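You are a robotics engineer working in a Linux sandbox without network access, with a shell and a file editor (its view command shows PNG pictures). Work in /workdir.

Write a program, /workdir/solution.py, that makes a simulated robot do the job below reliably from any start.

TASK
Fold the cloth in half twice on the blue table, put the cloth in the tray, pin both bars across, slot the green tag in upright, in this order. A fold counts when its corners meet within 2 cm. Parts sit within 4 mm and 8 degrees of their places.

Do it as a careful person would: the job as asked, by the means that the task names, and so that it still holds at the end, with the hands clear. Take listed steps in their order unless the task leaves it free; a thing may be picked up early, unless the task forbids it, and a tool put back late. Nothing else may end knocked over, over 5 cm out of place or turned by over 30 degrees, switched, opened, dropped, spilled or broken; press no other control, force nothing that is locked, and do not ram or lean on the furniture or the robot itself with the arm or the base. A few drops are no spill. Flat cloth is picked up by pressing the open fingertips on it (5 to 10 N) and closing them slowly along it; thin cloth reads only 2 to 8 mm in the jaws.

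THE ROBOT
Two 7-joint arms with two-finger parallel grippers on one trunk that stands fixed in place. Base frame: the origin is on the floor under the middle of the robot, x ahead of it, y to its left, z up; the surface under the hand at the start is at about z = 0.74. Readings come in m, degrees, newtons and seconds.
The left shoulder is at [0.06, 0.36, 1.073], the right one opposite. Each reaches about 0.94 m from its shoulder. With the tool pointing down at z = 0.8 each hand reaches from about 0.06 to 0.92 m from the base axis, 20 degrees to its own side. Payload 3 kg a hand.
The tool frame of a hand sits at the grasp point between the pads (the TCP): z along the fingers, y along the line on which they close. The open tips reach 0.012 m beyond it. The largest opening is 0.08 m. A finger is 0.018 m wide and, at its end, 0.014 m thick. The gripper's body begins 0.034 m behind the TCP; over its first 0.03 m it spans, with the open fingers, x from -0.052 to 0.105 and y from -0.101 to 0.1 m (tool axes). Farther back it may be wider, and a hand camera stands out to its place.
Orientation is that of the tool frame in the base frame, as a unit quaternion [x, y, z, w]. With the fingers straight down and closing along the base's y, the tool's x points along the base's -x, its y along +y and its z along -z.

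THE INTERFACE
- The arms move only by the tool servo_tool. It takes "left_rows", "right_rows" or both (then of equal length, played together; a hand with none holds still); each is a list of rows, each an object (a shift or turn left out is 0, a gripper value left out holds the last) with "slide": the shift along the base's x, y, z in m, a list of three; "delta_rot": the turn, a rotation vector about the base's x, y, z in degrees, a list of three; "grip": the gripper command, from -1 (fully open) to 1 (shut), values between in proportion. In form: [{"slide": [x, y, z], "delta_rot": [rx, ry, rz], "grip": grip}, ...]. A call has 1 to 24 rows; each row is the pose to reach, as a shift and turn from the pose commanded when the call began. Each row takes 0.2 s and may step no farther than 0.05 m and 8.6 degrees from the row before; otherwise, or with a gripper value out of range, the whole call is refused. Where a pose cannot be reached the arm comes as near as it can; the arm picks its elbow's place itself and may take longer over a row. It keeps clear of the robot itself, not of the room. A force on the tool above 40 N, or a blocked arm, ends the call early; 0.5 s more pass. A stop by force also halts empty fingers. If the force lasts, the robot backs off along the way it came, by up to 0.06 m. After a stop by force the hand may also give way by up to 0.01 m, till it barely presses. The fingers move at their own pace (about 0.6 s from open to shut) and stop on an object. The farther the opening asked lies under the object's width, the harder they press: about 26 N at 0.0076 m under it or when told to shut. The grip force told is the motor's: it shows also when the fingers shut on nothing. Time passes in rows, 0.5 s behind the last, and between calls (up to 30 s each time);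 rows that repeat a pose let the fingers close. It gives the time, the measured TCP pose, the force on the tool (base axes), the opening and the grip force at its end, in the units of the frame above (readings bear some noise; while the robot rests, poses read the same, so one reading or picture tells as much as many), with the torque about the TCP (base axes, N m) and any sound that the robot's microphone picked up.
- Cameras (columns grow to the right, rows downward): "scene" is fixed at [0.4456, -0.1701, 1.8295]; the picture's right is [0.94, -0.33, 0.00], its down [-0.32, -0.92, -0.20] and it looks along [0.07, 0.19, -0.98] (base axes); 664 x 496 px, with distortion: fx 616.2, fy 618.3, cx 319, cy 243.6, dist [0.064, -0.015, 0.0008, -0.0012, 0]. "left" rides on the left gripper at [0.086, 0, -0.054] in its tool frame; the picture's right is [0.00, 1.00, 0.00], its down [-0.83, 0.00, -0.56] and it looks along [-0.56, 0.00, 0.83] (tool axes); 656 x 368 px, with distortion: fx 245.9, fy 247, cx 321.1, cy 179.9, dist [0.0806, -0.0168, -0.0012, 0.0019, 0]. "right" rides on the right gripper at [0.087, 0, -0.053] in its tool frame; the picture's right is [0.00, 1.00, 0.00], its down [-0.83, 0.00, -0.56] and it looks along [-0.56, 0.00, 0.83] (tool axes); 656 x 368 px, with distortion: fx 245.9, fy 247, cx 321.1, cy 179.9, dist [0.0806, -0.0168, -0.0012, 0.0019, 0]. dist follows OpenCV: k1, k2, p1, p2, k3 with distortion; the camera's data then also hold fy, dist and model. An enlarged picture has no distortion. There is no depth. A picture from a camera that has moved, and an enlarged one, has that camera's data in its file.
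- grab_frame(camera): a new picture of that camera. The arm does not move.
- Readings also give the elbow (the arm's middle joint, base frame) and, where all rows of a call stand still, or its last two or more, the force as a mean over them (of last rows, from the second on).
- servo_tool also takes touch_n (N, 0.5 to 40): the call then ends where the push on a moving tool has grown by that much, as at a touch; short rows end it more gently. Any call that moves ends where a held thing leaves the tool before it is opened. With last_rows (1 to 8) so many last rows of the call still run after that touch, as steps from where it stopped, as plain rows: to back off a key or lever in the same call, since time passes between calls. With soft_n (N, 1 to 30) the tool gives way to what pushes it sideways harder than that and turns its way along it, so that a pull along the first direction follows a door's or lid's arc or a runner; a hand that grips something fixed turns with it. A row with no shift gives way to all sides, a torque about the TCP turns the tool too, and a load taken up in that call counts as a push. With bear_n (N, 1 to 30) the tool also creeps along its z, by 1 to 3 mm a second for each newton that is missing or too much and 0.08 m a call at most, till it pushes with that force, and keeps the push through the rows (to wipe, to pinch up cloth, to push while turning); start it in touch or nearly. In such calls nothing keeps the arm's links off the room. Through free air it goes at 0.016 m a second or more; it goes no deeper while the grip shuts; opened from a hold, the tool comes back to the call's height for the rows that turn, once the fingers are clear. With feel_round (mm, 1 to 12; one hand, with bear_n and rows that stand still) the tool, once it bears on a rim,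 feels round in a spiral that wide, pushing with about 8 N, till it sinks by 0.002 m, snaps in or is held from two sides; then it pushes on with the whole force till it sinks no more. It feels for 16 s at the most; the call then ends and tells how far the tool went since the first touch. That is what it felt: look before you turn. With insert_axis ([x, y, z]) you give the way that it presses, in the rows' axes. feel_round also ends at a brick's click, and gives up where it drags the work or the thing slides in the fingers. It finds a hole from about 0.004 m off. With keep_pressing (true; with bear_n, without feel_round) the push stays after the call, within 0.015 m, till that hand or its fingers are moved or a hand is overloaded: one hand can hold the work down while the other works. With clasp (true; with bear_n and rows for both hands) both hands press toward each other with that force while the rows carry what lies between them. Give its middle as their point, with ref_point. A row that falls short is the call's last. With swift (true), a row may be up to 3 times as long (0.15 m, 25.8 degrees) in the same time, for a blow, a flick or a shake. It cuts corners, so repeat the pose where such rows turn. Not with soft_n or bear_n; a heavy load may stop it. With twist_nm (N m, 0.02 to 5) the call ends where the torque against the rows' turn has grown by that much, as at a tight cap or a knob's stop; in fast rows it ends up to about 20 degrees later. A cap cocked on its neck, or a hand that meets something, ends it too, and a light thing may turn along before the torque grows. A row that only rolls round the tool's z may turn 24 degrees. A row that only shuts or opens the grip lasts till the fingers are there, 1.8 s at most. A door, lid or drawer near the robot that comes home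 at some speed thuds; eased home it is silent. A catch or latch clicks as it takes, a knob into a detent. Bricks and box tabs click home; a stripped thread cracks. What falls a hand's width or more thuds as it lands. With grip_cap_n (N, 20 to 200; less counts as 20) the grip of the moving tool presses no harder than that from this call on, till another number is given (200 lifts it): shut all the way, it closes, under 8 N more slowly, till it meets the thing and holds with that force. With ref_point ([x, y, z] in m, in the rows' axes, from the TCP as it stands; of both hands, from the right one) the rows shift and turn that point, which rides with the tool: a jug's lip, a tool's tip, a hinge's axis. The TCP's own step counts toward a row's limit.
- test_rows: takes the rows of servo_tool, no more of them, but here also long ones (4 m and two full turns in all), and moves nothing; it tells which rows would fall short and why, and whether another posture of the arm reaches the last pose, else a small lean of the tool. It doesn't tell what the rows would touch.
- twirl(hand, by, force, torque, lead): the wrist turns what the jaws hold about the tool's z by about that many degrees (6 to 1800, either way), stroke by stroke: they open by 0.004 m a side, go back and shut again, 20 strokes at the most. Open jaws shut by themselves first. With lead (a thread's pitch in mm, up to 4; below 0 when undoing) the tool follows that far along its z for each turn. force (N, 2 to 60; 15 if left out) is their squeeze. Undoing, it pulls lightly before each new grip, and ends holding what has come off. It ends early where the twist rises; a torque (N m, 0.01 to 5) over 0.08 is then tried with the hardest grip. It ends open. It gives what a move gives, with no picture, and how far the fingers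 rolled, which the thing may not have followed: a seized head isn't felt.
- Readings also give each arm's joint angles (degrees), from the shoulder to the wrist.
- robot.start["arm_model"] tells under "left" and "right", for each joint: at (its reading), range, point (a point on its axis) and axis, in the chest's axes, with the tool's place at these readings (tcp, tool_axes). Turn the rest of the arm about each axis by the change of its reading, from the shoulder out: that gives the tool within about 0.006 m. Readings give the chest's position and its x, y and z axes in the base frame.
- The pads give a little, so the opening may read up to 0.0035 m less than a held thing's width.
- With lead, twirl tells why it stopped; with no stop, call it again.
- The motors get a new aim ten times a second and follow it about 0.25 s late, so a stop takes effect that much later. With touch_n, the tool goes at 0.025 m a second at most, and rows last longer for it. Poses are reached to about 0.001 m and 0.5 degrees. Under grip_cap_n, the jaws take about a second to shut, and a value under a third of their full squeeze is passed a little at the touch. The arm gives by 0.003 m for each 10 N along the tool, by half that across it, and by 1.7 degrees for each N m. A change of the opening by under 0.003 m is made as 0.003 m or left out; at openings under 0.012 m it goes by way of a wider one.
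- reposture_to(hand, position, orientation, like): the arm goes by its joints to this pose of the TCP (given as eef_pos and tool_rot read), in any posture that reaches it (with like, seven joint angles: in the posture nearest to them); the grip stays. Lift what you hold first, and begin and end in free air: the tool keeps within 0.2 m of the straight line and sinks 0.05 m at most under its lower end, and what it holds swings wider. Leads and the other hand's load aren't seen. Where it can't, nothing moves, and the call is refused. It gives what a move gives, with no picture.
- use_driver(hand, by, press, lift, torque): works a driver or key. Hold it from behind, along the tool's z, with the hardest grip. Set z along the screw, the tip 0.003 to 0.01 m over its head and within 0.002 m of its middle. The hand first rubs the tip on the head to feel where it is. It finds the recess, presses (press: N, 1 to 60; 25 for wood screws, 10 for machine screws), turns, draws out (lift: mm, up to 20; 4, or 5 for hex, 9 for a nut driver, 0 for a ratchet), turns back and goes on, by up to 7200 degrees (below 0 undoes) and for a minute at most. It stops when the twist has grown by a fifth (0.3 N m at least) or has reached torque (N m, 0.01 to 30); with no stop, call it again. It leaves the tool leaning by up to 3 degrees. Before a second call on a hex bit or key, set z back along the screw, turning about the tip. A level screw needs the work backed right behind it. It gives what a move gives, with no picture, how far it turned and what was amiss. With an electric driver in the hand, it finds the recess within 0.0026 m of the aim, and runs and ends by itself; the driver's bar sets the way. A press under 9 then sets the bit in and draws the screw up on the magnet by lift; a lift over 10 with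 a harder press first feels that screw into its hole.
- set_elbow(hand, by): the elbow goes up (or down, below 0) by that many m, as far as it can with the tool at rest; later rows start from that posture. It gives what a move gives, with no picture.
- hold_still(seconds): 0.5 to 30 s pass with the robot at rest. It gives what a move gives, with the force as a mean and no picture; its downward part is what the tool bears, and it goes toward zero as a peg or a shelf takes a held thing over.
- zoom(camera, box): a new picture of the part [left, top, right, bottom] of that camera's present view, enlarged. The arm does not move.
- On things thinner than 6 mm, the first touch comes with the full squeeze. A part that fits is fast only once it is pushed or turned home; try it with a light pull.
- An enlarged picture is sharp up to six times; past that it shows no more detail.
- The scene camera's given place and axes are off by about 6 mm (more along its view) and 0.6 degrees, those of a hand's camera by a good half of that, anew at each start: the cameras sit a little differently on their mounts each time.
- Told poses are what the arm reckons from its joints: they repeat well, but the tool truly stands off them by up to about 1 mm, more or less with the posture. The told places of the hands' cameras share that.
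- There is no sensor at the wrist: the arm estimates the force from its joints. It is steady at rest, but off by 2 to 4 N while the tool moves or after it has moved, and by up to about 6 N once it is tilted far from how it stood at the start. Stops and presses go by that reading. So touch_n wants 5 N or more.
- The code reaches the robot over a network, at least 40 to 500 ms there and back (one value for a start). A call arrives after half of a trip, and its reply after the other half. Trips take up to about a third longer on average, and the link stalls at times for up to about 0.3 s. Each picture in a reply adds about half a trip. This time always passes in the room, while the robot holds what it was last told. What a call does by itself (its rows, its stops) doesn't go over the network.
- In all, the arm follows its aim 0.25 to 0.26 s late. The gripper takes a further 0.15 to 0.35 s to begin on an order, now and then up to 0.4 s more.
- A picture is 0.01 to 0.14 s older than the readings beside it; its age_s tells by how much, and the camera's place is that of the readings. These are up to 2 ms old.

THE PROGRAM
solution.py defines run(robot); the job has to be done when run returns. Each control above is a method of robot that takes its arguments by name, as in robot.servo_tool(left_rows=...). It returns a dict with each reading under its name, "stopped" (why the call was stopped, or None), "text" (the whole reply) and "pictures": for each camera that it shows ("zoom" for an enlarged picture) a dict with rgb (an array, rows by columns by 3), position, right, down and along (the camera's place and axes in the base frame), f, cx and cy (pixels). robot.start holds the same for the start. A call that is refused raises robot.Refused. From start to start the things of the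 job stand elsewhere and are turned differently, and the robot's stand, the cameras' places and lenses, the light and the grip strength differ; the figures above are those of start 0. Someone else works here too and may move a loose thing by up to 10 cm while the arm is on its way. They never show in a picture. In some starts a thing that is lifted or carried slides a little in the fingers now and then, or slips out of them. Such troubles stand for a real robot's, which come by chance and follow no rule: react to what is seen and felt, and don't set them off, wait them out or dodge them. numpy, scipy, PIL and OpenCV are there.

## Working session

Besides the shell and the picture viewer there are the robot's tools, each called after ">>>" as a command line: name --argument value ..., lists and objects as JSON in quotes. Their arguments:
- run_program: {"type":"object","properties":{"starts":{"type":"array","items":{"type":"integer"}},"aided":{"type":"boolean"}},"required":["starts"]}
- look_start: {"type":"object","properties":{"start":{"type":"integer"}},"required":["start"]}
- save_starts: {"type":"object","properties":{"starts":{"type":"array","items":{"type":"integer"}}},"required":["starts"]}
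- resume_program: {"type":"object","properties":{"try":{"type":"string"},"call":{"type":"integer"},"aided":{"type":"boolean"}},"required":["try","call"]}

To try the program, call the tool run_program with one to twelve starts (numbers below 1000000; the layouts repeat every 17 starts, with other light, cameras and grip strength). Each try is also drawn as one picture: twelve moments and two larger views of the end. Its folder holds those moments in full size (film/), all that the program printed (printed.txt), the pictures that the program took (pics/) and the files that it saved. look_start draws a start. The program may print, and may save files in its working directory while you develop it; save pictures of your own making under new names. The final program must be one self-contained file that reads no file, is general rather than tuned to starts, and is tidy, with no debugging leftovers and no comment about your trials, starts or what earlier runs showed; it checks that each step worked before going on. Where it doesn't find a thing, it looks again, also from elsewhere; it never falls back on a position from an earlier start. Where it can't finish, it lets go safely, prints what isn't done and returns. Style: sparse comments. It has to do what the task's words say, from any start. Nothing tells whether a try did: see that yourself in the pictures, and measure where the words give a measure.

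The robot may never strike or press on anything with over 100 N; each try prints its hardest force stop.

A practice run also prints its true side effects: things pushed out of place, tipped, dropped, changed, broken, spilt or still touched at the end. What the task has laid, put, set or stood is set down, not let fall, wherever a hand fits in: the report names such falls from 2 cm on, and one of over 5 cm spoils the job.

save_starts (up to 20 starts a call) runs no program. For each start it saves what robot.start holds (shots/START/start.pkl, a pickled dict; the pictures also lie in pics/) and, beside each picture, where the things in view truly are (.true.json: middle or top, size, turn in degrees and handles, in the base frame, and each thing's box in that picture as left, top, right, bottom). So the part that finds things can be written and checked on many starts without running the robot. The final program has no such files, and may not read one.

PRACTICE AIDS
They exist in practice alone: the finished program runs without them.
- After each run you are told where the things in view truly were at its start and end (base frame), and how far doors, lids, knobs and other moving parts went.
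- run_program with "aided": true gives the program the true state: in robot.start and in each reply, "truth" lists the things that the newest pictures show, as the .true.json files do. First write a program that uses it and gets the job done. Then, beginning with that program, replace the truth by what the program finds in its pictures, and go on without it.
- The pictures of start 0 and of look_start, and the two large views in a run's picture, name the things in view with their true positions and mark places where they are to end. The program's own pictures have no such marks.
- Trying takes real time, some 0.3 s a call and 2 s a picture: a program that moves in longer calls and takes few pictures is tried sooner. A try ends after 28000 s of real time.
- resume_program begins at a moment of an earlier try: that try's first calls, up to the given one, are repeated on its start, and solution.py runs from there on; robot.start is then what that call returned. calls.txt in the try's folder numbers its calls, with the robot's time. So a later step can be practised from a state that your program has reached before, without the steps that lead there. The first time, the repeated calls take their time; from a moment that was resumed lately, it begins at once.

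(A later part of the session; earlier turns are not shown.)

```bash
cd /workdir; cat src/a_base.py src/d_arms.py src/e_job.py src/dbg.py
```

```text
"""Fold a cloth twice, lay it in the tray, pin both bars across it and slot the green tag in.

The second fold is made over one of the bars, which then carries the cloth to the tray.
"""
from itertools import permutations

import cv2
import numpy as np
from scipy.ndimage import map_coordinates
from scipy.optimize import least_squares
from scipy.spatial.transform import Rotation

X, Y, Z = np.eye(3)
HANDS = ("left", "right")
SHOULDER = {"left": np.array([0.06, 0.36, 1.073]), "right": np.array([0.06, -0.36, 1.073])}
CAMERA = np.array([0.086, 0, -0.054])
FINGER_ROW = 228
STRETCH = 0.70

TABLE = 0.74
CLOTH = (0.26, 0.36)
BAR = (0.25, 0.022)
BAR_HEIGHT = 0.016
HOLE = 0.113
BAR_GRIP = TABLE + 0.0145
BAR_PITCH = -6
TRAY = (0.257, 0.207)
RIM = TABLE + 0.035
PINS = (-0.05, 0.05)
POCKET = -0.135
TAG = (0.05, 0.07)
TAG_TOP = TABLE + 0.075
TAG_GRIP = TAG_TOP - 0.012


class GiveUp(Exception):
    """The job cannot be finished."""


class Mishap(Exception):
    """A move did not go as planned; the step may be tried again."""


def vec(*values):
    return np.array(values, float)


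def unit(v):
    return v / np.linalg.norm(v)


def level(p, z):
    return vec(p[0], p[1], z)


def heading(yaw):
    return vec(np.cos(np.radians(yaw)), np.sin(np.radians(yaw)), 0)


def bearing(v):
    return float(np.degrees(np.arctan2(v[1], v[0])))


def wrap(angle, period=360):
    return (angle + period / 2) % period - period / 2


def spin(axis, angle):
    return Rotation.from_rotvec(axis * angle, degrees=True)


def facing(yaw, pitch=0.0):
    """Fingers down and closing across `yaw`; the camera rides behind, and rises with `pitch`."""
    return spin(Z, yaw) * spin(Y, pitch + 180)


def opening(width):
    return float(np.clip(1 - width / 0.04, -1, 1))


def stretch(hand, position, turn):
    """How far the wrist is from the shoulder in this pose."""
    along = turn.apply(Z)
    offset = position - 0.207 * along - SHOULDER[hand]
    return float(np.hypot(offset @ along, np.linalg.norm(np.cross(offset, along)) - 0.088))


def leaning(hand, position, turn, pivot, axis=None, most=40):
    """The pose, swung about the pivot no further than it takes to bring it within reach."""
    outward = np.cross(level(pivot - SHOULDER[hand], 0), Z)
    axis = unit(outward) if axis is None else axis * np.sign(axis @ outward)
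    for angle in range(most + 1):
        swing = spin(axis, angle)
        pose = pivot + swing.apply(position - pivot), swing * turn
        if stretch(hand, *pose) <= STRETCH:
            break
    return pose


class Arms:
    """Moves and cameras, in poses of the base frame."""

    def __init__(self, robot):
        self.robot, self.reading = robot, robot.start
        self.aim = {hand: self.pose(hand) for hand in HANDS}
        self.mount = {hand: np.zeros(6) for hand in HANDS}

    def pose(self, hand):
        return vec(*self.reading[hand + "_eef_pos"]), Rotation.from_quat(self.reading[hand + "_tool_rot"])

    def width(self, hand):
        return self.reading[hand + "_grip_width"]

    def play(self, paths, **options):
        """Runs rows of (position, turn, width or None); True if a touch ended them."""
        for first in range(0, len(next(iter(paths.values()))), 24):
            rows = {hand: path[first:first + 24] for hand, path in paths.items()}
            orders = {hand + "_rows": [self.row(hand, *row) for row in rows[hand]] for hand in rows}
            self.reading = self.robot.servo_tool(**orders, **options)
            stop = self.reading["stopped"] or ("out of reach" if "out of reach" in self.reading["text"] else "")
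            for hand in rows:
                self.aim[hand] = self.pose(hand) if stop or "bear_n" in options else rows[hand][-1][:2]
            moved(self, rows, stop)  # dbg
            if "as much as was asked" in stop:
                return True
            if stop:
                raise Mishap(stop)
        return False

    def row(self, hand, position, turn, width):
        start, start_turn = self.aim[hand]
        row = {"slide": (position - start).tolist(),
               "delta_rot": (turn * start_turn.inv()).as_rotvec(degrees=True).tolist()}
        return row if width is None else dict(row, grip=opening(width))

    def move(self, goals, step=0.04, width=None, rest=0, **options):
        """Takes hands straight to their (position, turn), never twisting a wrist the short way past its stop."""
        legs, count = {}, 1
        for hand, (position, turn) in goals.items():
            start, start_turn = self.aim[hand]
            centre = -90 if hand == "left" else 70
            yaws = [centre + wrap(bearing(t.apply(Y)) - 90 - centre) for t in (start_turn, turn)]
            tilt = spin(Z, -yaws[0]) * start_turn
            change = (spin(Z, -yaws[1]) * turn * tilt.inv()).as_rotvec(degrees=True)
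            legs[hand] = (start, position - start, yaws[0], yaws[1] - yaws[0], tilt, change)
            count = max(count, np.linalg.norm(position - start) / step,
                        (abs(yaws[1] - yaws[0]) + np.linalg.norm(change)) / 8)
        shares = list(np.linspace(0, 1, int(np.ceil(count)) + 1)[1:]) + [1] * rest
        return self.play({hand: [(start + t * way, spin(Z, yaw + t * twist) * spin(change, t) * tilt, width)
                                 for t in shares]
                          for hand, (start, way, yaw, twist, tilt, change) in legs.items()}, **options)

    def go(self, hand, position, turn=None, **options):
        return self.move({hand: (position, self.aim[hand][1] if turn is None else turn)}, **options)

    def shift(self, hands, way, **options):
        return self.move({hand: (self.aim[hand][0] + way, self.aim[hand][1]) for hand in hands}, **options)

    def grip(self, hands, widths, **options):
        self.play({hand: [(*self.aim[hand], width) for width in widths] for hand in hands}, **options)

    def rise(self, hand, height):
        position, turn = self.aim[hand]
        if position[2] < height - 0.005:
            self.go(hand, level(position, height), step=0.025)

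    def home(self, *hands):
        for hand in hands:
            self.rise(hand, 0.92)
        self.move({hand: (vec(0.42, SHOULDER[hand][1] * 1.4, 1.05), facing(0)) for hand in hands}, width=0.08)

    def view(self, camera, fingers=True):
        reply = self.robot.grab_frame(camera=camera)
        picture = reply["pictures"][camera]
        saw(self, camera, reply)  # dbg
        if camera == "scene":
            return View(picture)
        return View(picture, self.mount[camera], self.width(camera) if fingers else np.inf)

    def look(self, hand, target, yaw, pitch, distance, **options):
        """A view of the target by the hand's camera, which faces along `yaw`."""
        turn, slant = facing(yaw, pitch), np.radians(25 - pitch)
        eye = target + distance * (Z * np.cos(slant) - heading(yaw) * np.sin(slant))
        self.rise(hand, 0.88)
        self.go(hand, *leaning(hand, eye - turn.apply(CAMERA), turn, target), rest=1, **options)
        return self.view(hand)


class Job:
    def __init__(self, robot):
        self.arms = Arms(robot)
        self.corner = self.cloth = self.tray = self.tag = None
        self.bars = []
        self.to_do = ["fold the cloth twice", "put it in the tray", "pin both bars", "slot the green tag"]

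    def spot(self, x, y, z):
        """A place measured from the table's near right corner."""
        return level(self.corner + vec(x, y, 0), z)

    def overviews(self, middle):
        """Wide views of the table: the scene camera's first, then the hands'."""
        arms = self.arms
        arms.home(*HANDS)
        yield arms.view("scene")
        for hand, yaw, offset in (("right", 0, -0.1), ("left", 0, 0.15), ("right", 50, 0), ("left", -50, 0)):
            yield arms.look(hand, level(middle + offset * Y, TABLE), yaw, 10, 0.48)
            arms.home(hand)

    def survey(self):
        middle = vec(0.6, 0, TABLE)
        for view in self.overviews(middle):
            self.corner = find_table(view) if self.corner is None else self.corner
            self.cloth = self.cloth or find_cloth(view, middle - 0.1 * Y, 0.25)
            self.tray = self.tray or find_tray(view, middle + 0.2 * Y, 0.25)
            green = find_green(view, middle, 0.35)
            self.tag = self.tag or (green is not None and (green.mean(0), 90))
            self.bars = max(self.bars, find_bars(view, middle + vec(0.1, -0.1, 0), 0.3), key=len)
            check(self, "survey")  # dbg
            if self.corner is not None and self.cloth and self.tray and self.tag and len(self.bars) == 2:
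                return
        raise GiveUp("the table, cloth, tray, tag and bars were not all found")

    def calibrate(self, hand):
        """Corrects the hand's camera by three views of the open cloth; gives the last, widest one."""
        arms, side = self.arms, (1 if hand == "right" else -1)
        for _ in range(3):
            middle, yaw = self.cloth
            end = middle - side * 0.1 * Y
            views = [arms.look(hand, end, 160 * side, 0, 0.27), arms.look(hand, end, 90 * side, 10, 0.19),
                     arms.look(hand, middle, 0, 12, 0.42)]
            self.cloth = find_cloth(views[-1], middle, 0.12) or self.cloth
            mount, mismatch = find_mount(views, *self.cloth)
            note("mount", hand, np.degrees(mount[:3]), mount[3:] * 1000, round(mismatch, 3))  # dbg
            if mismatch < 0.45:
                arms.mount[hand] = mount
                return
        raise GiveUp(f"the {hand} camera could not be checked on the cloth")

    def locate_tray(self, hand):
        side = 1 if hand == "right" else -1
        for yaw, distance in ((90 * side, 0.33), (90 * side, 0.42), (30 * side, 0.42)):
            for _ in range(2):
                guess = self.tray[0]
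                self.tray = (found := find_tray(self.arms.look(hand, guess, yaw, 5, distance), guess, 0.12)) or self.tray
                check(self, "tray")  # dbg
                if not found:
                    break
                if np.linalg.norm(found[0] - guess) < 0.03:
                    return found
        raise GiveUp("the tray is not to be seen")

    def locate_bar(self, hand, guess):
        """The middle and heading of the loose bar nearest to the guess, by its two holes."""
        side = 1 if hand == "right" else -1
        for yaw, distance in ((0, 0.26), (0, 0.36), (50 * side, 0.3), (-30 * side, 0.3)):
            view = self.arms.look(hand, guess, yaw, 5, distance, width=0.08)
            loose = [bar for bar in find_bars(view, guess, 0.14) if not self.over_tray(bar[0])]
            if loose:
                guess, course = min(loose, key=lambda bar: np.linalg.norm(bar[0] - guess))
                holes = [find_hole(view, guess + end * HOLE * heading(course), heading(course)) for end in (-1, 1)]
                if all(hole is not None for hole in holes):
                    check(self, "bar", (holes[0] + holes[1]) / 2, bearing(holes[1] - holes[0]))  # dbg
                    return (holes[0] + holes[1]) / 2, bearing(holes[1] - holes[0])
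        raise Mishap("the bar is not where it was")

    def over_tray(self, point):
        offset, yaw = point - self.tray[0], self.tray[1]
        return outside(offset @ heading(yaw), offset @ heading(yaw + 90), TRAY) < 0

    def take_bar(self, hand, guess, offset):
        """Grips a bar `offset` short of its middle and lifts it; gives the offset that it has."""
        arms = self.arms
        middle, course = self.locate_bar(hand, guess)
        side = 1 if hand == "right" else -1
        yaw = 70 * side + wrap(course - 70 * side, 180)
        along, turn = heading(yaw), facing(yaw, BAR_PITCH)
        if stretch(hand, level(middle - offset * along, BAR_GRIP), turn) > STRETCH:
            offset = 0.1
        point = level(middle - offset * along, BAR_GRIP)
        tilted = leaning(hand, point, turn, point, along, 18)[1]
        lean = (tilted * turn.inv()).magnitude()
        note("lean", np.degrees(lean), stretch(hand, point, tilted))  # dbg
        arms.go(hand, point + 0.08 * Z, tilted, width=0.04 if lean < 0.1 else 0.034, rest=1)
        expected = middle - HOLE * along
        hole = find_hole(arms.view(hand), expected, along)
        if hole is None or np.linalg.norm(hole - expected) > 0.005:
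            raise Mishap("the bar has been moved")
        note("hole", (hole - expected) * 1000)  # dbg
        point += hole - expected + 0.02 * lean * Z
        arms.go(hand, point + 0.02 * Z, step=0.02)
        if arms.go(hand, point, step=0.005, touch_n=9) and arms.aim[hand][0][2] > point[2] + 0.004:
            raise Mishap("the fingers met something above the bar")
        arms.grip([hand], [0], grip_cap_n=200)
        if abs(arms.width(hand) - BAR[1]) > 0.004:
            raise Mishap("the bar was missed")
        self.hole_in_hand(hand, offset)  # dbg
        arms.shift([hand], 0.03 * Z, step=0.01)
        inward = unit(level(SHOULDER[hand] - point, 0)) * (0.0 if lean == 0 else 0.005)
        arms.go(hand, level(point + inward, 0.86), step=0.02)
        self.hole_in_hand(hand, offset)  # dbg
        return offset

    def hole_in_hand(self, hand, offset):
        """How far along the bar its near hole appears from where the grip should have it."""
        position, turn = self.arms.pose(hand)
        frame = turn * facing(0, BAR_PITCH).inv()
        expected = position + frame.apply(vec(offset - HOLE, 0, TABLE + BAR_HEIGHT - BAR_GRIP))
        hole = find_hole(self.arms.view(hand, fingers=False), expected, frame.apply(X), frame.apply(Y))
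        note("in hand", None if hole is None else frame.inv().apply(hole - expected) * 1000)  # dbg
        check(self, "held", hand)  # dbg
        return np.inf if hole is None else (hole - expected) @ frame.apply(X)

    def pin_pose(self, hand, pins, offset):
        middle, yaw = self.tray
        course = yaw + (90 if hand == "right" else -90)
        point = middle + pins * heading(yaw) - offset * heading(course)
        return level(point, BAR_GRIP + RIM - TABLE), facing(course, BAR_PITCH)

    def pin_bar(self, hand, pins, offset):
        arms = self.arms
        self.locate_tray(hand)
        check(self, "held", hand)  # dbg
        seat, turn = self.pin_pose(hand, pins, offset)
        note("stretch", stretch(hand, seat, turn))  # dbg
        arms.go(hand, seat + 0.06 * Z, turn)
        arms.go(hand, seat + 0.035 * Z, step=0.01, rest=2)
        self.hole_in_hand(hand, offset)
        arms.go(hand, seat - 0.003 * Z, step=0.003, touch_n=7)
        note("seat", (arms.aim[hand][0] - seat) * 1000)  # dbg
        arms.view(hand)  # dbg
        check(self, "held", hand)  # dbg
        arms.grip([hand], [0.034, 0.034])
        arms.rise(hand, 0.88)

    def slot_tag(self):
        arms = self.arms
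        pocket = lambda: self.tray[0] + POCKET * heading(self.tray[1])
        hand = min(HANDS, key=lambda h: max(stretch(h, level(p, TAG_GRIP), facing(0)) for p in (self.tag[0], pocket())))
        side = 1 if hand == "right" else -1
        arms.home(*HANDS)
        for yaw, distance in ((0, 0.2), (0, 0.32)):
            found = find_tag(arms.look(hand, self.tag[0], yaw, -5, distance), self.tag[0])
            if found:
                break
        self.tag = found
        check(self, "tag")  # dbg
        top, course = self.tag
        turn = facing(90 * side + wrap(course - 90, 180))
        arms.go(hand, top + 0.05 * Z, turn, width=0.03)
        arms.view(hand)
        arms.go(hand, level(top, TAG_GRIP), step=0.005, touch_n=8)
        arms.grip([hand], [0.012, 0], grip_cap_n=200)
        arms.view(hand)
        arms.shift([hand], 0.07 * Z, step=0.008)
        arms.view(hand)  # dbg
        check(self, "held", hand)  # dbg
        self.locate_tray(hand)
        turn = facing(self.tray[1] + 90 * side)
        arms.go(hand, level(pocket(), TAG_GRIP + 0.07), turn)
        arms.go(hand, level(pocket(), TAG_GRIP + 0.04), step=0.01, rest=2)
        arms.view(hand)
        check(self, "held", hand)  # dbg
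        arms.go(hand, level(pocket(), TAG_GRIP - 0.008), step=0.003, touch_n=6)
        note("tag seat", arms.aim[hand][0][2] - TAG_GRIP)  # dbg
        arms.grip([hand], [0.024, 0.024])
        arms.rise(hand, 0.9)
        arms.view(hand)


import pickle
np.set_printoptions(precision=2, suppress=True, linewidth=200)
_LOG = open("log.txt", "w")
_S = dict(n=0, truth=[], t=0)
def note(*a):
    _LOG.write("%6.1f " % _S["t"] + " ".join(str(x) for x in a) + "\n"); _LOG.flush()
def moved(arms, rows, stop):
    _S["t"] = arms.reading["time_s"]
    note("  mv", " | ".join("%s %s w%.1f F%s" % (h[0], (arms.pose(h)[0] * 1000).round(1), arms.width(h) * 1000, arms.reading[h + "_wrist_force"]) for h in rows), ("STOP " + stop[:80]) if stop else "")
    if stop == "out of reach": note("STOP", [l for l in arms.reading["text"].split("\n") if "reach" in l], [arms.reading[h + "_joint angles"] for h in rows])
def saw(arms, camera, reply, name=""):
    _S["n"] += 1; _S["truth"] = reply.get("truth") or []
    pic = reply["pictures"].get("zoom") or reply["pictures"][camera]
    base = "%03d_%s%s" % (_S["n"], camera[0], name); note("  pic", base)
    cv2.imwrite(base + ".png", pic["rgb"][:, :, ::-1])
    pickle.dump(dict(pic, rgb=None, truth=_S["truth"], mount=arms.mount.get(camera), poses={h: arms.pose(h) for h in HANDS}, widths={h: arms.width(h) for h in HANDS}), open(base + ".pkl", "wb"))
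def truths(name): return [t for t in _S["truth"] if t["name"] == name]
def check(job, what, *a):
    mm = lambda p, q: ((np.array(p) - q)[:2] * 1000).round(1)
    if what in ("survey", "tray") and job.tray:
        for t in truths("tray"):
            if "top" in t: note("ERR tray", mm(job.tray[0], t["top"]), round(job.tray[1] - t["yaw"] - 90, 2))
    if what in ("survey", "tag") and job.tag:
        for t in truths("green tag"): note("ERR tag", mm(job.tag[0], t["centre"]), round(wrap(job.tag[1] - t["yaw"], 180), 1))
    if what == "survey":
        note("survey", job.corner, job.cloth, job.tray, job.tag, job.bars)
        for t in truths("blue table"): note("ERR corner", job.corner is not None and mm(job.corner, vec(*t["top"]) - vec(0.289, 0.655, 0)))
    if what == "bar":
        for t in truths("keeper bar"):
            if np.linalg.norm(mm(a[0], t["centre"])) < 30: note("ERR bar", mm(a[0], t["centre"]), round(wrap(a[1] - t["yaw"], 180), 1))
    if what == "held":
        p, q = job.arms.pose(a[0]); yaw = bearing(q.apply(Y)) - 90
        for t in truths("keeper bar") + truths("green tag"):
            d = spin(Z, -yaw).apply(vec(*t["centre"]) - p)
            if abs(d[1]) < 0.02 and np.linalg.norm(d) < 0.13: note("HELD", t["name"], (d * 1000).round(1), "yaw", round(wrap(t["yaw"] - yaw, 180), 1), "tilt", t["tilt"], t["foot_top_z"])
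```

```bash
cd /workdir; for n in 101 105 108 109; do echo == $n; grep -B6 -A1 "STOP" runs/064_start$n/log.txt | cut -c1-420; done; echo; grep -vE "^ *[0-9.]+ +(pic|survey|END|bar) " runs/064_start106/log.txt | sed -n 12,200p | cut -c1-170 | head -90
```

```text
== 101
   7.5 ERR corner [-20. -12.]
  13.2   mv l [551.3  78.4 932.7] w79.9 F[-1.2, -0.6, 1.0] 
  13.2   pic 003_l
  16.5   mv l [524.4  42.7 857.9] w79.9 F[-1.6, -0.6, -0.1] 
  16.5   pic 004_l
  17.6   mv l [524.5  42.8 880. ] w79.9 F[-1.2, -0.5, 0.6] 
  18.4   mv l [524.5  40.6 886.6] w79.9 F[-1.9, -0.8, 0.1] STOP out of reach
  18.4 STOP ['left hand out of reach, approached as far as the arm can: row 1 (row 1: the arm would meet the other arm; short by 0.011 m and 5.0 degrees)'] [[46.7, 20.7, -10.8, 119.4, -5.2, 46.6, -47.1]]
  18.4 CRASH Traceback (most recent call last):
== 105
   6.8 bar 0.22
   6.8 bar 0.22
   6.8 ERR tray [ 8.8 -9.9] 0.21
   6.8 ERR tag [ 10.  -16.2] 0.0
   6.8 survey [ 0.41 -0.31  0.74] (array([ 0.56, -0.11,  0.74]), -4.0) (array([0.6 , 0.26, 0.78]), np.float64(0.20749281545521125)) (array([0.76, 0.06, 0.81]), 90) [(array([ 0.78, -0.1 ,  0.76]), 93.0), (array([ 0.84, -0.06,  0.76]), 90.0)]
   6.8 ERR corner [ -4. -19.]
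  12.0   mv l [575.9  46.6 942.7] w80.0 F[1.1, 0.9, 0.9] STOP out of reach
  12.0 STOP ['left hand out of reach, approached as far as the arm can: row 19 (row 19: the arm would meet the other arm; short by 0.019 m and 6.0 degrees)'] [[29.8, 18.2, 1.6, 114.1, -0.7, 47.9, -114.8]]
  12.0 CRASH Traceback (most recent call last):
== 108
  19.8 bar 0.26
  19.8 bar 0.21
  19.8 ERR tray [-12.9  -6.7] 0.01
  19.8 ERR tag [-14.8 -12. ] 0.0
  19.8 survey [ 0.34 -0.36  0.74] (array([ 0.49, -0.12,  0.74]), 0.0) (array([0.53, 0.21, 0.78]), np.float64(0.009155851447649549)) (array([0.69, 0.02, 0.81]), 90) [(array([ 0.7 , -0.16,  0.76]), 90.0), (array([ 0.82, -0.2 ,  0.76]), 87.0)]
  19.8 ERR corner [-23. -17.]
  24.3   mv l [500.5  91.5 956.3] w80.1 F[1.3, 0.6, -0.8] STOP out of reach
  24.3 STOP ['left hand out of reach, approached as far as the arm can: row 17 (row 17: the arm would meet the other arm; short by 0.029 m and 9.0 degrees)'] [[31.0, 3.6, 0.4, 132.5, -0.1, 43.8, -96.1]]
  24.3 CRASH Traceback (most recent call last):
== 109
   8.2 ERR corner [-20.   2.]
  14.1   mv l [526.8  54.6 932.9] w80.0 F[-0.2, 0.7, 0.0] 
  14.1   pic 003_l
  17.6   mv l [500.9  18.9 857.2] w80.0 F[-1.2, -0.7, 0.8] 
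  17.6   pic 004_l
  19.0   mv l [500.9  19.2 879.9] w80.0 F[-1.7, -0.9, -0.7] 
  20.0   mv l [500.6  17.5 881.9] w80.0 F[-1.7, -0.4, -0.5] STOP out of reach
  20.0 STOP ['left hand out of reach, approached as far as the arm can: row 1 (row 1: the arm would meet the other arm; short by 0.016 m and 7.0 degrees)'] [[48.7, 20.5, -9.4, 120.4, -6.2, 46.1, -44.8]]
  20.0 CRASH Traceback (most recent call last):

  31.1   mv r [ 545.1 -142.9  932.6] w80.0 F[-1.9, -1.1, 0.2] 
  35.3   mv r [ 518.9 -107.6  857.8] w80.0 F[-1.0, -0.8, 1.7] 
  37.3   mv r [ 518.7 -107.5  880.5] w80.0 F[-0.9, -1.0, 1.0] 
  40.9   mv r [ 497.7  -33.7 1080.2] w80.0 F[-0.7, -1.5, 0.8] 
  40.9 mount right [-0.38  0.08  0.13] [-2.67 -3.73  2.35] 0.198
  45.1   mv r [679.8 -60.7 938.5] w80.0 F[0.3, -1.4, 0.5] 
  45.1   hole score 0.46
  45.1   hole score 0.44
  45.1 ERR bar [-0.2 -1.1] 0.6
  45.1 lean 0.0 0.598112645661611
  50.0   mv r [ 702.9 -131.2  834.7] w40.1 F[-1.0, -2.0, 0.7] 
  50.0   hole score 0.5
  50.0 hole [-0.26 -0.24  0.  ]
  52.6   mv r [ 702.1 -130.8  774.7] w40.1 F[-1.1, 0.5, 1.8] 
  54.6   mv r [ 701.9 -131.3  754.2] w40.1 F[-0.9, 0.1, 0.6] 
  56.2   mv r [ 701.9 -131.2  754.5] w21.7 F[-0.8, 0.1, 0.6] 
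  56.2   hole score 0.47
  56.2 in hand [1.   0.75 0.  ]
  56.2 HELD keeper bar [86.2 -0.1 -6.5] yaw -0.7 tilt 0 [0.74, 0.756]
  58.9   mv r [ 702.1 -131.2  784.4] w21.7 F[-0.8, -1.0, -1.0] 
  60.7   mv r [ 701.7 -131.3  859.8] w21.7 F[-1.1, -1.5, -0.4] 
  60.7   hole score 0.47
  60.7 in hand [ 1.5  0.5 -0. ]
  60.7 HELD keeper bar [86.3 -0.1 -6.8] yaw -0.5 tilt 0 [0.845, 0.861]
  62.6   mv r [ 702.5 -131.6  879.6] w21.7 F[-2.0, -0.7, -0.4] 
  65.7   mv r [ 471.6   62.2 1024.1] w21.7 F[-0.7, -1.5, -0.7] 
  65.7 tray 0.33 [-1.05 -0.61 -0.02 -0.12]
  65.7 ERR tray [-177.8 -181.5] -0.02
  68.6   mv r [ 366.8  101.8 1023.8] w21.7 F[-0.7, -2.2, 1.2] 
  68.6 tray 0.35 [-1.05 -1.12  0.18 -0.53]
  68.6 ERR tray [-202.8 -190.6] 1.18
  68.6 HELD keeper bar [ 83.2  -0.1 -22.8] yaw 0.1 tilt 11 [0.97, 1.033]
  68.6 stretch 0.36610115990701453
  71.7   mv r [294.   38.3 849.5] w21.7 F[-0.5, -1.4, 0.3] 
  73.8   mv r [293.3  38.6 824.6] w21.7 F[-1.1, -1.7, 0.8] 
  73.8   hole score 0.45
  73.8 in hand [ 1.25 -0.    0.  ]
  73.8 HELD keeper bar [85.4 -0.4 -6.6] yaw -0.1 tilt 0 [0.81, 0.826]
  78.2   mv r [293.9  38.8 786.6] w21.7 F[-1.2, -0.4, 0.9] 
  78.2 seat [ 0.  0. -3.]
  78.2 HELD keeper bar [86.2  0.2 -6.6] yaw -0.1 tilt 0 [0.772, 0.788]
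  80.8   mv r [293.9  38.7 786.7] w33.6 F[-1.0, -0.2, 1.6] 
  82.5   mv r [292.9  38.1 880.3] w33.6 F[0.5, -0.5, -1.1] 
  86.3   mv r [736.5 -78.9 938.8] w79.4 F[-1.2, -1.0, 0.5] 
  86.3   hole score 0.47
  86.3   hole score 0.43
  86.3 ERR bar [ 0.1 -1. ] 0.2
  86.3 lean 0.0 0.6441738694860837
  91.2   mv r [ 757.7 -150.2  834.2] w39.5 F[-0.8, -0.9, 1.6] 
  91.2   hole score 0.5
  91.2 hole [-0.01 -0.25  0.  ]
  93.7   mv r [ 757.8 -149.6  775. ] w39.5 F[-0.2, -0.6, 1.2] 
  95.7   mv r [ 757.2 -150.   754.8] w39.5 F[-0.8, 0.3, 1.4] 
  97.6   mv r [ 757.3 -150.1  754.8] w21.7 F[-0.6, 0.5, 1.4] 
  97.6   hole score 0.46
  97.6 in hand [ 0.5  0.5 -0. ]
  97.6 HELD keeper bar [86.1  0.2 -6.8] yaw -0.1 tilt 0 [0.74, 0.756]
 100.2   mv r [ 757.1 -150.2  784.4] w21.7 F[-1.1, -1.3, -1.1] 
 102.2   mv r [ 757.2 -149.7  859.8] w21.7 F[0.1, 1.0, 0.2] 
 102.2   hole score 0.48
 102.2 in hand [0.5  0.75 0.  ]
 102.2 HELD keeper bar [85.7  0.1 -5.8] yaw -0.1 tilt 0 [0.845, 0.862]
 104.2   mv r [ 757.  -150.1  879.3] w21.7 F[-0.1, -1.1, 0.6] 
 108.0   mv r [ 341.8   92.7 1023.7] w21.7 F[-1.2, -1.1, -1.1] 
 108.0 tray 0.36 [-1.25 -0.81  0.04 -0.63]
 108.0 ERR tray [ -64.1 -207.4] 1.04
 111.1   mv r [ 481.2   75.6 1023.5] w21.7 F[-0.7, 0.9, 0.7] 
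 111.1 tray 0.33 [ 0.15 -0.82  0.54 -0.24]
 111.1 ERR tray [-173.9 -180.3] -0.46
 114.2   mv r [ 371.3   71.6 1108.2] w21.7 F[-0.1, -0.8, -0.8] 
 114.2 tray 0.41 [-0.97 -1.52 -0.26 -0.05]
 114.2 ERR tray [-210.9 -165.8] -0.26
 116.7   mv r [ 333.9   86.8 1108.4] w21.7 F[-0.5, -0.5, 0.0] 
 116.7 tray 0.38 [-4.42  3.12 -1.65 -2.14]
 116.7 ERR tray [ -67.3 -204.7] -0.65
 120.7   mv r [ 423.4   79.3 1108.3] w21.7 F[-1.3, -1.3, -0.6] 
 120.7 tray 0.43 [-0.05 -0.41  0.07  0.  ]
 120.7 ERR tray [ -57.4 -285.1] -5.93
 123.6   mv r [ 433.4   -1.5 1108.7] w21.7 F[-1.3, -1.2, 0.0] 
 123.6 tray 0.44 [0.28 1.35 0.44 0.03]
 123.6 ERR tray [ -47.1 -395.7] -6.56
 123.6 CRASH Traceback (most recent call last):
  File "solution.py", line 675, in run
    job.pin_bar("right", pins, offset); break
    ~~~~~~~~~~~^^^^^^^^^^^^^^^^^^^^^^^
  File "solution.py", line 617, in pin_bar
    self.locate_tray(hand)
    ~~~~~~~~~~~~~~~~^^^^^^
  File "solution.py", line 546, in locate_tray
    raise GiveUp("the tray is not to be seen")
```

```bash
cd /workdir; cat src/b_see.py src/c_find.py
```

```text
class View:
    """A picture and its camera; `mount` corrects the camera's told turn (rad) and place (m)."""

    def __init__(self, picture, mount=np.zeros(6), jaws=np.inf):
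        self.picture, self.rgb, self.jaws = picture, picture["rgb"].astype(np.float32), jaws
        self.remount(mount)

    def remount(self, mount):
        told = np.array([self.picture[k] for k in ("right", "down", "along")], float)
        self.axes = Rotation.from_rotvec(mount[:3]).as_matrix() @ told
        self.eye = np.array(self.picture["position"], float) + mount[3:] @ told

    def project(self, points):
        c = self.picture
        k1, k2, p1, p2, k3 = c.get("dist", np.zeros(5))
        q = (points - self.eye) @ self.axes.T
        x, y = np.clip(np.moveaxis(q[..., :2] / np.maximum(q[..., 2:], 1e-6), -1, 0), -1.6, 1.6)
        r = x * x + y * y
        gain = 1 + r * (k1 + r * (k2 + r * k3))
        return (c["cx"] + c["f"] * (x * gain + 2 * p1 * x * y + p2 * (r + 2 * x * x)),
                c["cy"] + c.get("fy", c["f"]) * (y * gain + 2 * p2 * x * y + p1 * (r + 2 * y * y)))

    def shows(self, points):
        u, v = self.project(points)
        clear = (v < FINGER_ROW) | (np.abs(u - self.picture["cx"]) < 1170 * (self.jaws - 0.02))
        return clear & (u > 1) & (v > 1) & (u < self.rgb.shape[1] - 2) & (v < self.rgb.shape[0] - 2)


class Plan:
    """A view redrawn to scale on a plane: rows run along `first`, columns along `second`."""

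    def __init__(self, view, centre, reach, step, first=X, second=None):
        self.centre, self.step, self.first = centre, step, first
        self.second = np.cross(Z, first) if second is None else second
        self.half = np.round(np.array(reach) / step).astype(int)
        self.points = self.at(*np.indices(2 * self.half + 1))
        u, v = (a.astype(np.float32) for a in view.project(self.points))
        self.rgb = np.maximum(cv2.remap(view.rgb, u, v, cv2.INTER_CUBIC, borderMode=cv2.BORDER_REPLICATE), 1)
        self.seen = view.shows(self.points)

    def at(self, row, column):
        return self.centre + self.step * (np.multiply.outer(row - self.half[0], self.first)
                                          + np.multiply.outer(column - self.half[1], self.second))

    def index(self, points):
        return [(points - self.centre) @ axis / self.step + half
                for axis, half in zip((self.first, self.second), self.half)]

    def blur(self, image, sigma):
        return cv2.GaussianBlur(image.astype(np.float32), (0, 0), sigma / self.step)

    def match(self, image, shape, reach, turns):
        """The best place and turn of a template shape(along, across), and its score."""
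        span = np.arange(-int(reach / self.step), int(reach / self.step) + 1) * self.step
        a, b = np.meshgrid(span, span, indexing="ij")
        image = (image * self.seen).astype(np.float32)
        best = None
        for turn in turns:
            c, s, _ = heading(turn)
            kernel = shape(c * a + s * b, c * b - s * a).astype(np.float32)
            score = cv2.filter2D(image, -1, kernel / np.abs(kernel).sum(), borderType=cv2.BORDER_CONSTANT)
            if best is None or score.max() > best[2]:
                best = (self.at(*np.unravel_index(score.argmax(), score.shape)),
                        bearing(self.first) + turn, float(score.max()))
        return best


def ramp(x, low, high):
    return np.clip((x - low) / (high - low), 0, 1)


def contrast(rgb, first, second):
    return (rgb[..., first] - rgb[..., second]) / (rgb[..., first] + rgb[..., second] + 8)


def blueness(rgb):
    return ramp(contrast(rgb, 2, 0), -0.02, 0.06) * ramp(rgb[..., 2], 45, 70)


def yellowness(rgb):
    return ramp(contrast(rgb, 1, 2), 0.2, 0.32) * (np.abs(contrast(rgb, 0, 1) - 0.07) < 0.12)


def greenness(rgb):
    return ramp(np.minimum(contrast(rgb, 1, 0), contrast(rgb, 1, 2)), 0.05, 0.15)


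def table_colour(plan):
    blue = plan.seen & (contrast(plan.rgb, 2, 0) > 0.07)
    return np.median(plan.rgb[blue if blue.any() else ...].reshape(-1, 3), axis=0)


def outside(a, b, size):
    """Signed distance from the outline of a centred rectangle."""
    return np.maximum(np.abs(a) - size[0] / 2, np.abs(b) - size[1] / 2)


def edge_shape(size, width):
    def shape(a, b):
        d = outside(a, b, size) / width
        return -d * np.exp(-d * d)
    return shape


def find_mount(views, middle, yaw):
    """The camera correction under which all views of the flat cloth agree, and their mismatch."""
    def mismatch(mount):
        samples = []
        for view, plan, layer, (eye, axes) in zip(views, plans, layers, told):
            view.remount(mount)
            rays = (points - view.eye) @ view.axes.T @ axes
            hits = eye + rays * (middle[2] - eye[2]) / rays[:, 2:]
            samples.append(map_coordinates(layer, plan.index(hits), order=1, mode="nearest"))
        return np.concatenate([(samples[i] - samples[j])[shown[i] & shown[j]]
                               for i in range(len(views)) for j in range(i)])

    middle, half = level(middle, TABLE + 0.002), np.array(CLOTH) / 2
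    told = [(view.eye, view.axes) for view in views]
    plans = [Plan(view, middle, half + 0.05, 0.001, heading(yaw)) for view in views]
    lights = [np.log(plan.rgb[..., 0] + plan.rgb[..., 2] + 10) for plan in plans]
    grid = (slice(35, -35, 3),) * 2
    points = plans[0].points[grid].reshape(-1, 3)
    shown = [(plan.blur(plan.seen, 0.008) > 0.97)[grid].ravel() for plan in plans]
    mount, usual = np.zeros(6), np.repeat([0.006, 0.003], 3)
    for sigma, doubt in ((0.012, 5), (0.005, 2), (0.002, 1)):
        layers = [plan.blur(light, sigma) - plan.blur(light, 2.5 * sigma) for plan, light in zip(plans, lights)]
        layers = [layer / layer[grid].ravel()[seen].std() for layer, seen in zip(layers, shown)]
        mount = least_squares(lambda m: np.r_[mismatch(m), doubt * m / usual], mount, x_scale=usual,
                              loss="soft_l1", f_scale=0.5, max_nfev=12).x
    return mount, float(np.std(mismatch(mount)))


def cloth_cover(plan):
    """1 on the cloth, white and stripes alike, and 0 on the table."""
    blue, table = plan.rgb[..., 2], table_colour(plan)[2]
    white = np.percentile(blue[plan.seen], 97) if plan.seen.any() else 255
    cover = ramp(blue, 0.7 * table + 0.3 * white, 0.4 * table + 0.6 * white + 1)
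    return cover * (contrast(plan.rgb, 2, 0) > -0.1)


def find_table(view):
    """The blue table's near right corner."""
    def shape(a, b):
        d = np.maximum(-a, -b) / 0.008
        return -d * np.exp(-d * d)

    plan = Plan(view, vec(0.4, -0.33, TABLE), (0.3, 0.35), 0.003)
    place, _, score = plan.match(blueness(plan.rgb), shape, 0.2, [0])
    return place if score > 0.2 else None


def find_cloth(view, near, reach):
    """The middle and the turn of the cloth lying open."""
    plan = Plan(view, level(near, TABLE + 0.002), np.array(CLOTH) / 2 + reach + 0.03, 0.003)
    cover = plan.blur(cloth_cover(plan), 0.003)
    place, yaw, score = plan.match(cover, edge_shape(CLOTH, 0.02), 0.26, range(-30, 31, 2))
    return (place, yaw) if score > 0.25 else None


def find_cloth_ends(view, middle, yaw):
    """The middles of the open cloth's two short edges, left one first."""
    plan = Plan(view, level(middle, TABLE + 0.002), np.array(CLOTH) / 2 + 0.04, 0.0005, heading(yaw))
    cover = plan.blur(cloth_cover(plan), 0.001) > 0.5
    labels = cv2.connectedComponents(cv2.morphologyEx(cover.astype(np.uint8), cv2.MORPH_CLOSE, np.ones((21, 21))))[1]
    cover = cv2.morphologyEx((labels == labels[tuple(plan.half)]).astype(np.uint8), cv2.MORPH_OPEN, np.ones((13, 13)))
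    corners = []
    for a, b in ((-1, 1), (1, 1), (-1, -1), (1, -1)):
        corner = plan.half + np.array([a, b]) * np.array(CLOTH) / 2 / plan.step
        rows, columns = np.nonzero(cover)
        close = np.hypot(rows - corner[0], columns - corner[1]) < 0.03 / plan.step
        if close.sum() < 400 or not plan.seen[tuple(corner.astype(int))]:
            return None
        rows, columns = rows[close], columns[close]
        tip = (a * rows + b * columns) > (a * rows + b * columns).max() - 0.008 / plan.step
        corners.append(plan.at(a * (a * rows[tip]).max(), b * (b * columns[tip]).max()))
    near_left, far_left, near_right, far_right = corners
    return (near_left + far_left) / 2, (near_right + far_right) / 2


def find_tray(view, near, reach):
    """The middle of the tray's rim and its turn."""
    def ridge(plan, sigma):
        light = np.log(plan.rgb[..., 0] + plan.rgb[..., 1] + 10)
        return np.clip(plan.blur(light, sigma / 2) - plan.blur(light, 2 * sigma), -0.1, 0.1) * 10

    def shape(a, b):
        return np.exp(-(outside(a, b, TRAY) / 0.002) ** 2) * ((np.abs(a) < 0.11) | (np.abs(b) < 0.085))

    def misfit(pose):
        points = place + vec(pose[0], pose[1], 0) + spin(Z, yaw + pose[2]).apply(rim * (1 + pose[3]))
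        return 1 - map_coordinates(lines, plan.index(points), order=1)

    plan = Plan(view, level(near, RIM), np.array(TRAY) / 2 + reach + 0.02, 0.002)
    place, yaw, score = plan.match(ridge(plan, 0.002), shape, 0.17, np.arange(-25, 25.1, 1.0))
    if score < 0.2:
        return None
    plan = Plan(view, place, np.array(TRAY) / 2 + 0.02, 0.0005, heading(yaw))
    lines = plan.blur(ridge(plan, 0.0015), 0.0007)
    t = np.linspace(-0.42, 0.42, 80)
    rim = np.concatenate([np.c_[a + 0 * t, b + 0 * t, 0 * t] for a, b in ((t, 0.5), (t, -0.5), (0.5, t), (-0.5, t))])
    rim *= (*TRAY, 0)
    pose = least_squares(misfit, np.zeros(4), x_scale=(0.001, 0.001, 0.5, 0.01)).x
    note("tray", round(score, 2), pose * (1000, 1000, 1, 100))  # dbg
    return place + vec(pose[0], pose[1], 0), yaw + pose[2]


def find_bars(view, near, reach):
    """The middles and headings of the bars that lie flat on the table."""
    plan = Plan(view, level(near, TABLE + BAR_HEIGHT), (reach + 0.13,) * 2, 0.003)
    yellow, bars = yellowness(plan.rgb), []
    for _ in range(2):
        place, yaw, score = plan.match(yellow, edge_shape(BAR, 0.012), 0.15, range(0, 180, 3))
        if score < 0.17:
            break
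        offset = plan.points - place
        yellow[outside(offset @ heading(yaw), offset @ heading(yaw + 90), BAR) < 0.012] = 0
        bars.append((place, yaw))
        note("bar", round(score, 2))  # dbg
    return bars


def find_hole(view, near, axis=X, across=None):
    """The middle of a bar's hole, in the plane of its top face."""
    def shape(a, b):
        r = np.hypot(a, b)
        ring, disc = (r > 0.0055) & (r < 0.009), r < 0.0045
        return ring / ring.sum() - disc / disc.sum()

    plan = Plan(view, near, (0.026, 0.02), 0.00025, axis, across)
    paint = plan.rgb[..., 0] - 0.5 * plan.rgb[..., 2]
    place, _, score = plan.match(ramp(paint / max(np.percentile(paint, 90), 60), 0.5, 0.8), shape, 0.009, [0])
    note("  hole score", round(score, 2))  # dbg
    return place if score > 0.27 else None


def find_green(view, near, reach, step=0.002):
    """The outline of the largest green patch, in the plane of the tag's top edge."""
    plan = Plan(view, level(near, TAG_TOP), (reach + 0.04,) * 2, step)
    green = ((plan.blur(greenness(plan.rgb), step) > 0.5) & plan.seen).astype(np.uint8)
    outlines = cv2.findContours(green, cv2.RETR_EXTERNAL, cv2.CHAIN_APPROX_NONE)[0]
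    hull = max((cv2.convexHull(outline) for outline in outlines), key=cv2.contourArea, default=None)
    if hull is None or cv2.contourArea(hull) * step ** 2 < 1e-4:
        return None
    return plan.at(*hull[:, 0, ::-1].T)


def find_tag(view, near):
    """The middle and heading of the upright green tag's top edge, seen slantwise from one face."""
    ring = find_green(view, near, 0.04, 0.0004)
    if ring is None:
        return None
    away, sides = unit(level(ring.mean(0) - view.eye, 0)), []
    for a, b in permutations(ring, 2):
        beyond = np.cross(Z, unit(b - a))
        if abs(np.linalg.norm(b - a) - TAG[0]) < 0.005 and beyond @ away > 0.3 and ((ring - a) @ beyond).max() < 0.002:
            sides.append((np.linalg.norm(b - a), (a + b) / 2 - 0.001 * beyond, bearing(b - a)))
    return max(sides, key=lambda side: side[0])[1:] if sides else None
```

```bash
cd /workdir; head -14 runs/064_start106/log.txt | cut -c1-330; ls runs/064_start106 | head -20; for n in 101 102 103 104 105 106 107 108 109 110; do echo == $n; grep -E "^ *[0-9.]+ (tray|ERR tray|MISHAP|mount)" runs/064_start$n/log.txt | cut -c1-90 | head -12 | tr '\n' ';' | sed 's/  */ /g'; echo; done
```

```text
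   3.2   mv l [ 420.3  504.3 1049.2] w80.0 F[0.1, -1.6, -0.4] | r [ 419.2 -503.7 1050.2] w80.0 F[-0.5, 0.6, 0.8] 
   3.2   pic 001_s
   3.2 tray 0.43 [ 0.28  0.09 -0.56  0.06]
   3.2 bar 0.22
   3.2 bar 0.2
   3.2 ERR tray [ -72.7 -220.9] -1.56
   3.2 ERR tag [-21. -16.] 0.0
   3.2 survey [ 0.34 -0.26  0.74] (array([ 0.52, -0.05,  0.74]), -4.0) (array([0.47, 0.09, 0.78]), np.float64(-1.5570580251385238)) (array([0.68, 0.11, 0.81]), 90) [(array([ 0.74, -0.08,  0.76]), 87.0), (array([ 0.69, -0.06,  0.76]), 87.0)]
   3.2 ERR corner [-20. -21.]
  10.5   mv l [542.2  60.7 932.7] w80.0 F[-0.1, -0.2, -1.2] 
  10.5   pic 002_l
  14.7   mv l [515.7  24.5 857.6] w80.0 F[-0.3, 0.3, -0.8] 
  14.7   pic 003_l
  16.6   mv l [516.2  24.8 879.3] w80.0 F[1.0, 0.2, -2.2] 
001_s.pkl
001_s.png
002_l.pkl
002_l.png
003_l.pkl
003_l.png
004_l.pkl
004_l.png
005_r.pkl
005_r.png
006_r.pkl
006_r.png
007_r.pkl
007_r.png
008_r.pkl
008_r.png
009_r.pkl
009_r.png
010_r.pkl
010_r.png
== 101
 2.6 tray 0.71 [ 1.3 -0.98 0.38 0.87]; 2.6 ERR tray [-3.7 0. ] -0.62; 7.5 ERR tray [-3.7 0. ] -0.62;
== 102
 2.7 tray 0.74 [-0.27 0.06 -0.13 -0.06]; 2.7 ERR tray [-5.3 -6.9] 0.87; 17.0 mount left [-0.26 -0.19 -0.14] [2.95 1.32 9.19] 0.177; 35.3 mount right [-0.28 -0.41 0.58] [ 2.11 1.15 -1.12] 0.166; 55.8 tray 0.59 [ 0.71 -0.53 0.21 0.26]; 55.8 ERR tray [-0.6 -1.5] 0.21; 79.3 MISHAP the bar was missed; 101.4 tray 0.63 [-0.07 -0.1 0.3 0.19]; 101.4 ERR tray [-0.6 -1.6] 0.3; 137.0 tray 0.61 [-0.47 -1.13 0.03 0.19]; 137.0 ERR tray [ 0.9 -0.7] 0.03;
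== 103
 2.2 tray 0.62 [ 0.25 0.49 0.13 -0.57]; 2.2 ERR tray [ -6.8 -10.5] 0.13; 16.0 mount left [ 0.1 -0.13 -0.55] [ 1.2 -2.63 -4.56] 0.16; 33.6 mount right [-0.06 -0.14 -0.07] [ 0.27 4.53 -4.91] 0.145; 52.9 tray 0.62 [ 0. -0. 0. -0.]; 52.9 ERR tray [-0.8 -0.5] 0.0; 83.5 tray 0.6 [0.56 0.59 0.1 0.36]; 83.5 ERR tray [-0.2 0.1] 0.1; 117.6 tray 0.51 [1.29 0.55 0.38 0.3 ]; 117.6 ERR tray [1.1 0.6] -0.62;
== 104
 2.8 tray 0.71 [-0.38 -0.26 0.12 0.6 ]; 2.8 ERR tray [10.6 10.7] -0.88; 16.1 mount left [ 0.1 0.23 -0.72] [-2.22 1.66 1.1 ] 0.185; 33.5 mount right [-0.18 0.33 0.17] [-2.25 1.36 4. ] 0.173; 51.9 tray 0.66 [-0.5 0.25 0.05 0.18]; 51.9 ERR tray [0.1 1. ] 0.05; 81.8 tray 0.77 [-0.34 0. 0.13 0.32]; 81.8 ERR tray [-0.2 1. ] 0.13; 114.1 tray 0.68 [0.21 0.01 0.11 0.42]; 114.1 ERR tray [-0. 1.] 0.11;
== 105
 2.4 tray 0.66 [-0.19 -0.9 0.21 -0.25]; 2.4 ERR tray [ 8.8 -9.9] 0.21; 6.8 ERR tray [ 8.8 -9.9] 0.21;
== 106
 3.2 tray 0.43 [ 0.28 0.09 -0.56 0.06]; 3.2 ERR tray [ -72.7 -220.9] -1.56; 20.2 mount left [ 0.21 0.28 -0.37] [-0.17 0.97 0.12] 0.198; 40.9 mount right [-0.38 0.08 0.13] [-2.67 -3.73 2.35] 0.198; 65.7 tray 0.33 [-1.05 -0.61 -0.02 -0.12]; 65.7 ERR tray [-177.8 -181.5] -0.02; 68.6 tray 0.35 [-1.05 -1.12 0.18 -0.53]; 68.6 ERR tray [-202.8 -190.6] 1.18; 108.0 tray 0.36 [-1.25 -0.81 0.04 -0.63]; 108.0 ERR tray [ -64.1 -207.4] 1.04; 111.1 tray 0.33 [ 0.15 -0.82 0.54 -0.24]; 111.1 ERR tray [-173.9 -180.3] -0.46;
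== 107
 3.1 tray 0.69 [-0.05 0.87 0.32 -0.37]; 3.1 ERR tray [ -1.1 -10.1] 0.32; 17.9 mount left [ 0.05 0.42 -0.4 ] [ 0.82 0.98 -3.58] 0.171; 35.1 mount right [-0.17 -0.02 -0.4 ] [ 2.03 0.67 -0.43] 0.156; 53.8 tray 0.6 [ 0.62 0.91 -0.37 0.29]; 53.8 ERR tray [-0.4 2.8] -0.37; 83.1 tray 0.57 [ 0.07 -0.07 -0.64 0.15]; 83.1 ERR tray [-0.4 2.7] -0.64; 117.7 tray 0.58 [ 0.37 -0.4 0.5 0.65]; 117.7 ERR tray [0. 0.3] -0.5;
== 108
 2.6 tray 0.77 [0.14 0.25 0.01 0.25]; 2.6 ERR tray [-12.9 -6.7] 0.01; 6.9 ERR tray [-12.9 -6.7] 0.01; 13.1 ERR tray [-12.9 -6.7] 0.01; 19.8 ERR tray [-12.9 -6.7] 0.01;
== 109
 2.5 tray 0.71 [-0.17 -0.53 0.37 -0.13]; 2.5 ERR tray [-7.2 6.5] -0.63; 8.2 ERR tray [-7.2 6.5] -0.63;
== 110
 3.1 tray 0.62 [ 0.21 -0.09 0.13 1.19]; 3.1 ERR tray [11.2 2.9] 0.13; 17.9 mount left [-0.11 -0.31 0.65] [-1.64 -0.88 -0.92] 0.189; 36.9 mount right [-0.41 0.2 0.04] [-0.55 -0.44 6.83] 0.169; 58.9 tray 0.46 [ 0.93 -0.03 -0.02 0.47]; 58.9 ERR tray [0.1 0.9] -0.02; 92.4 tray 0.56 [-0.02 1.86 -0.01 0.58]; 92.4 ERR tray [0.1 0.7] -0.01; 129.1 tray 0.61 [-0.02 0.01 -0.01 0.69]; 129.1 ERR tray [0.1 0.7] -0.01;
```

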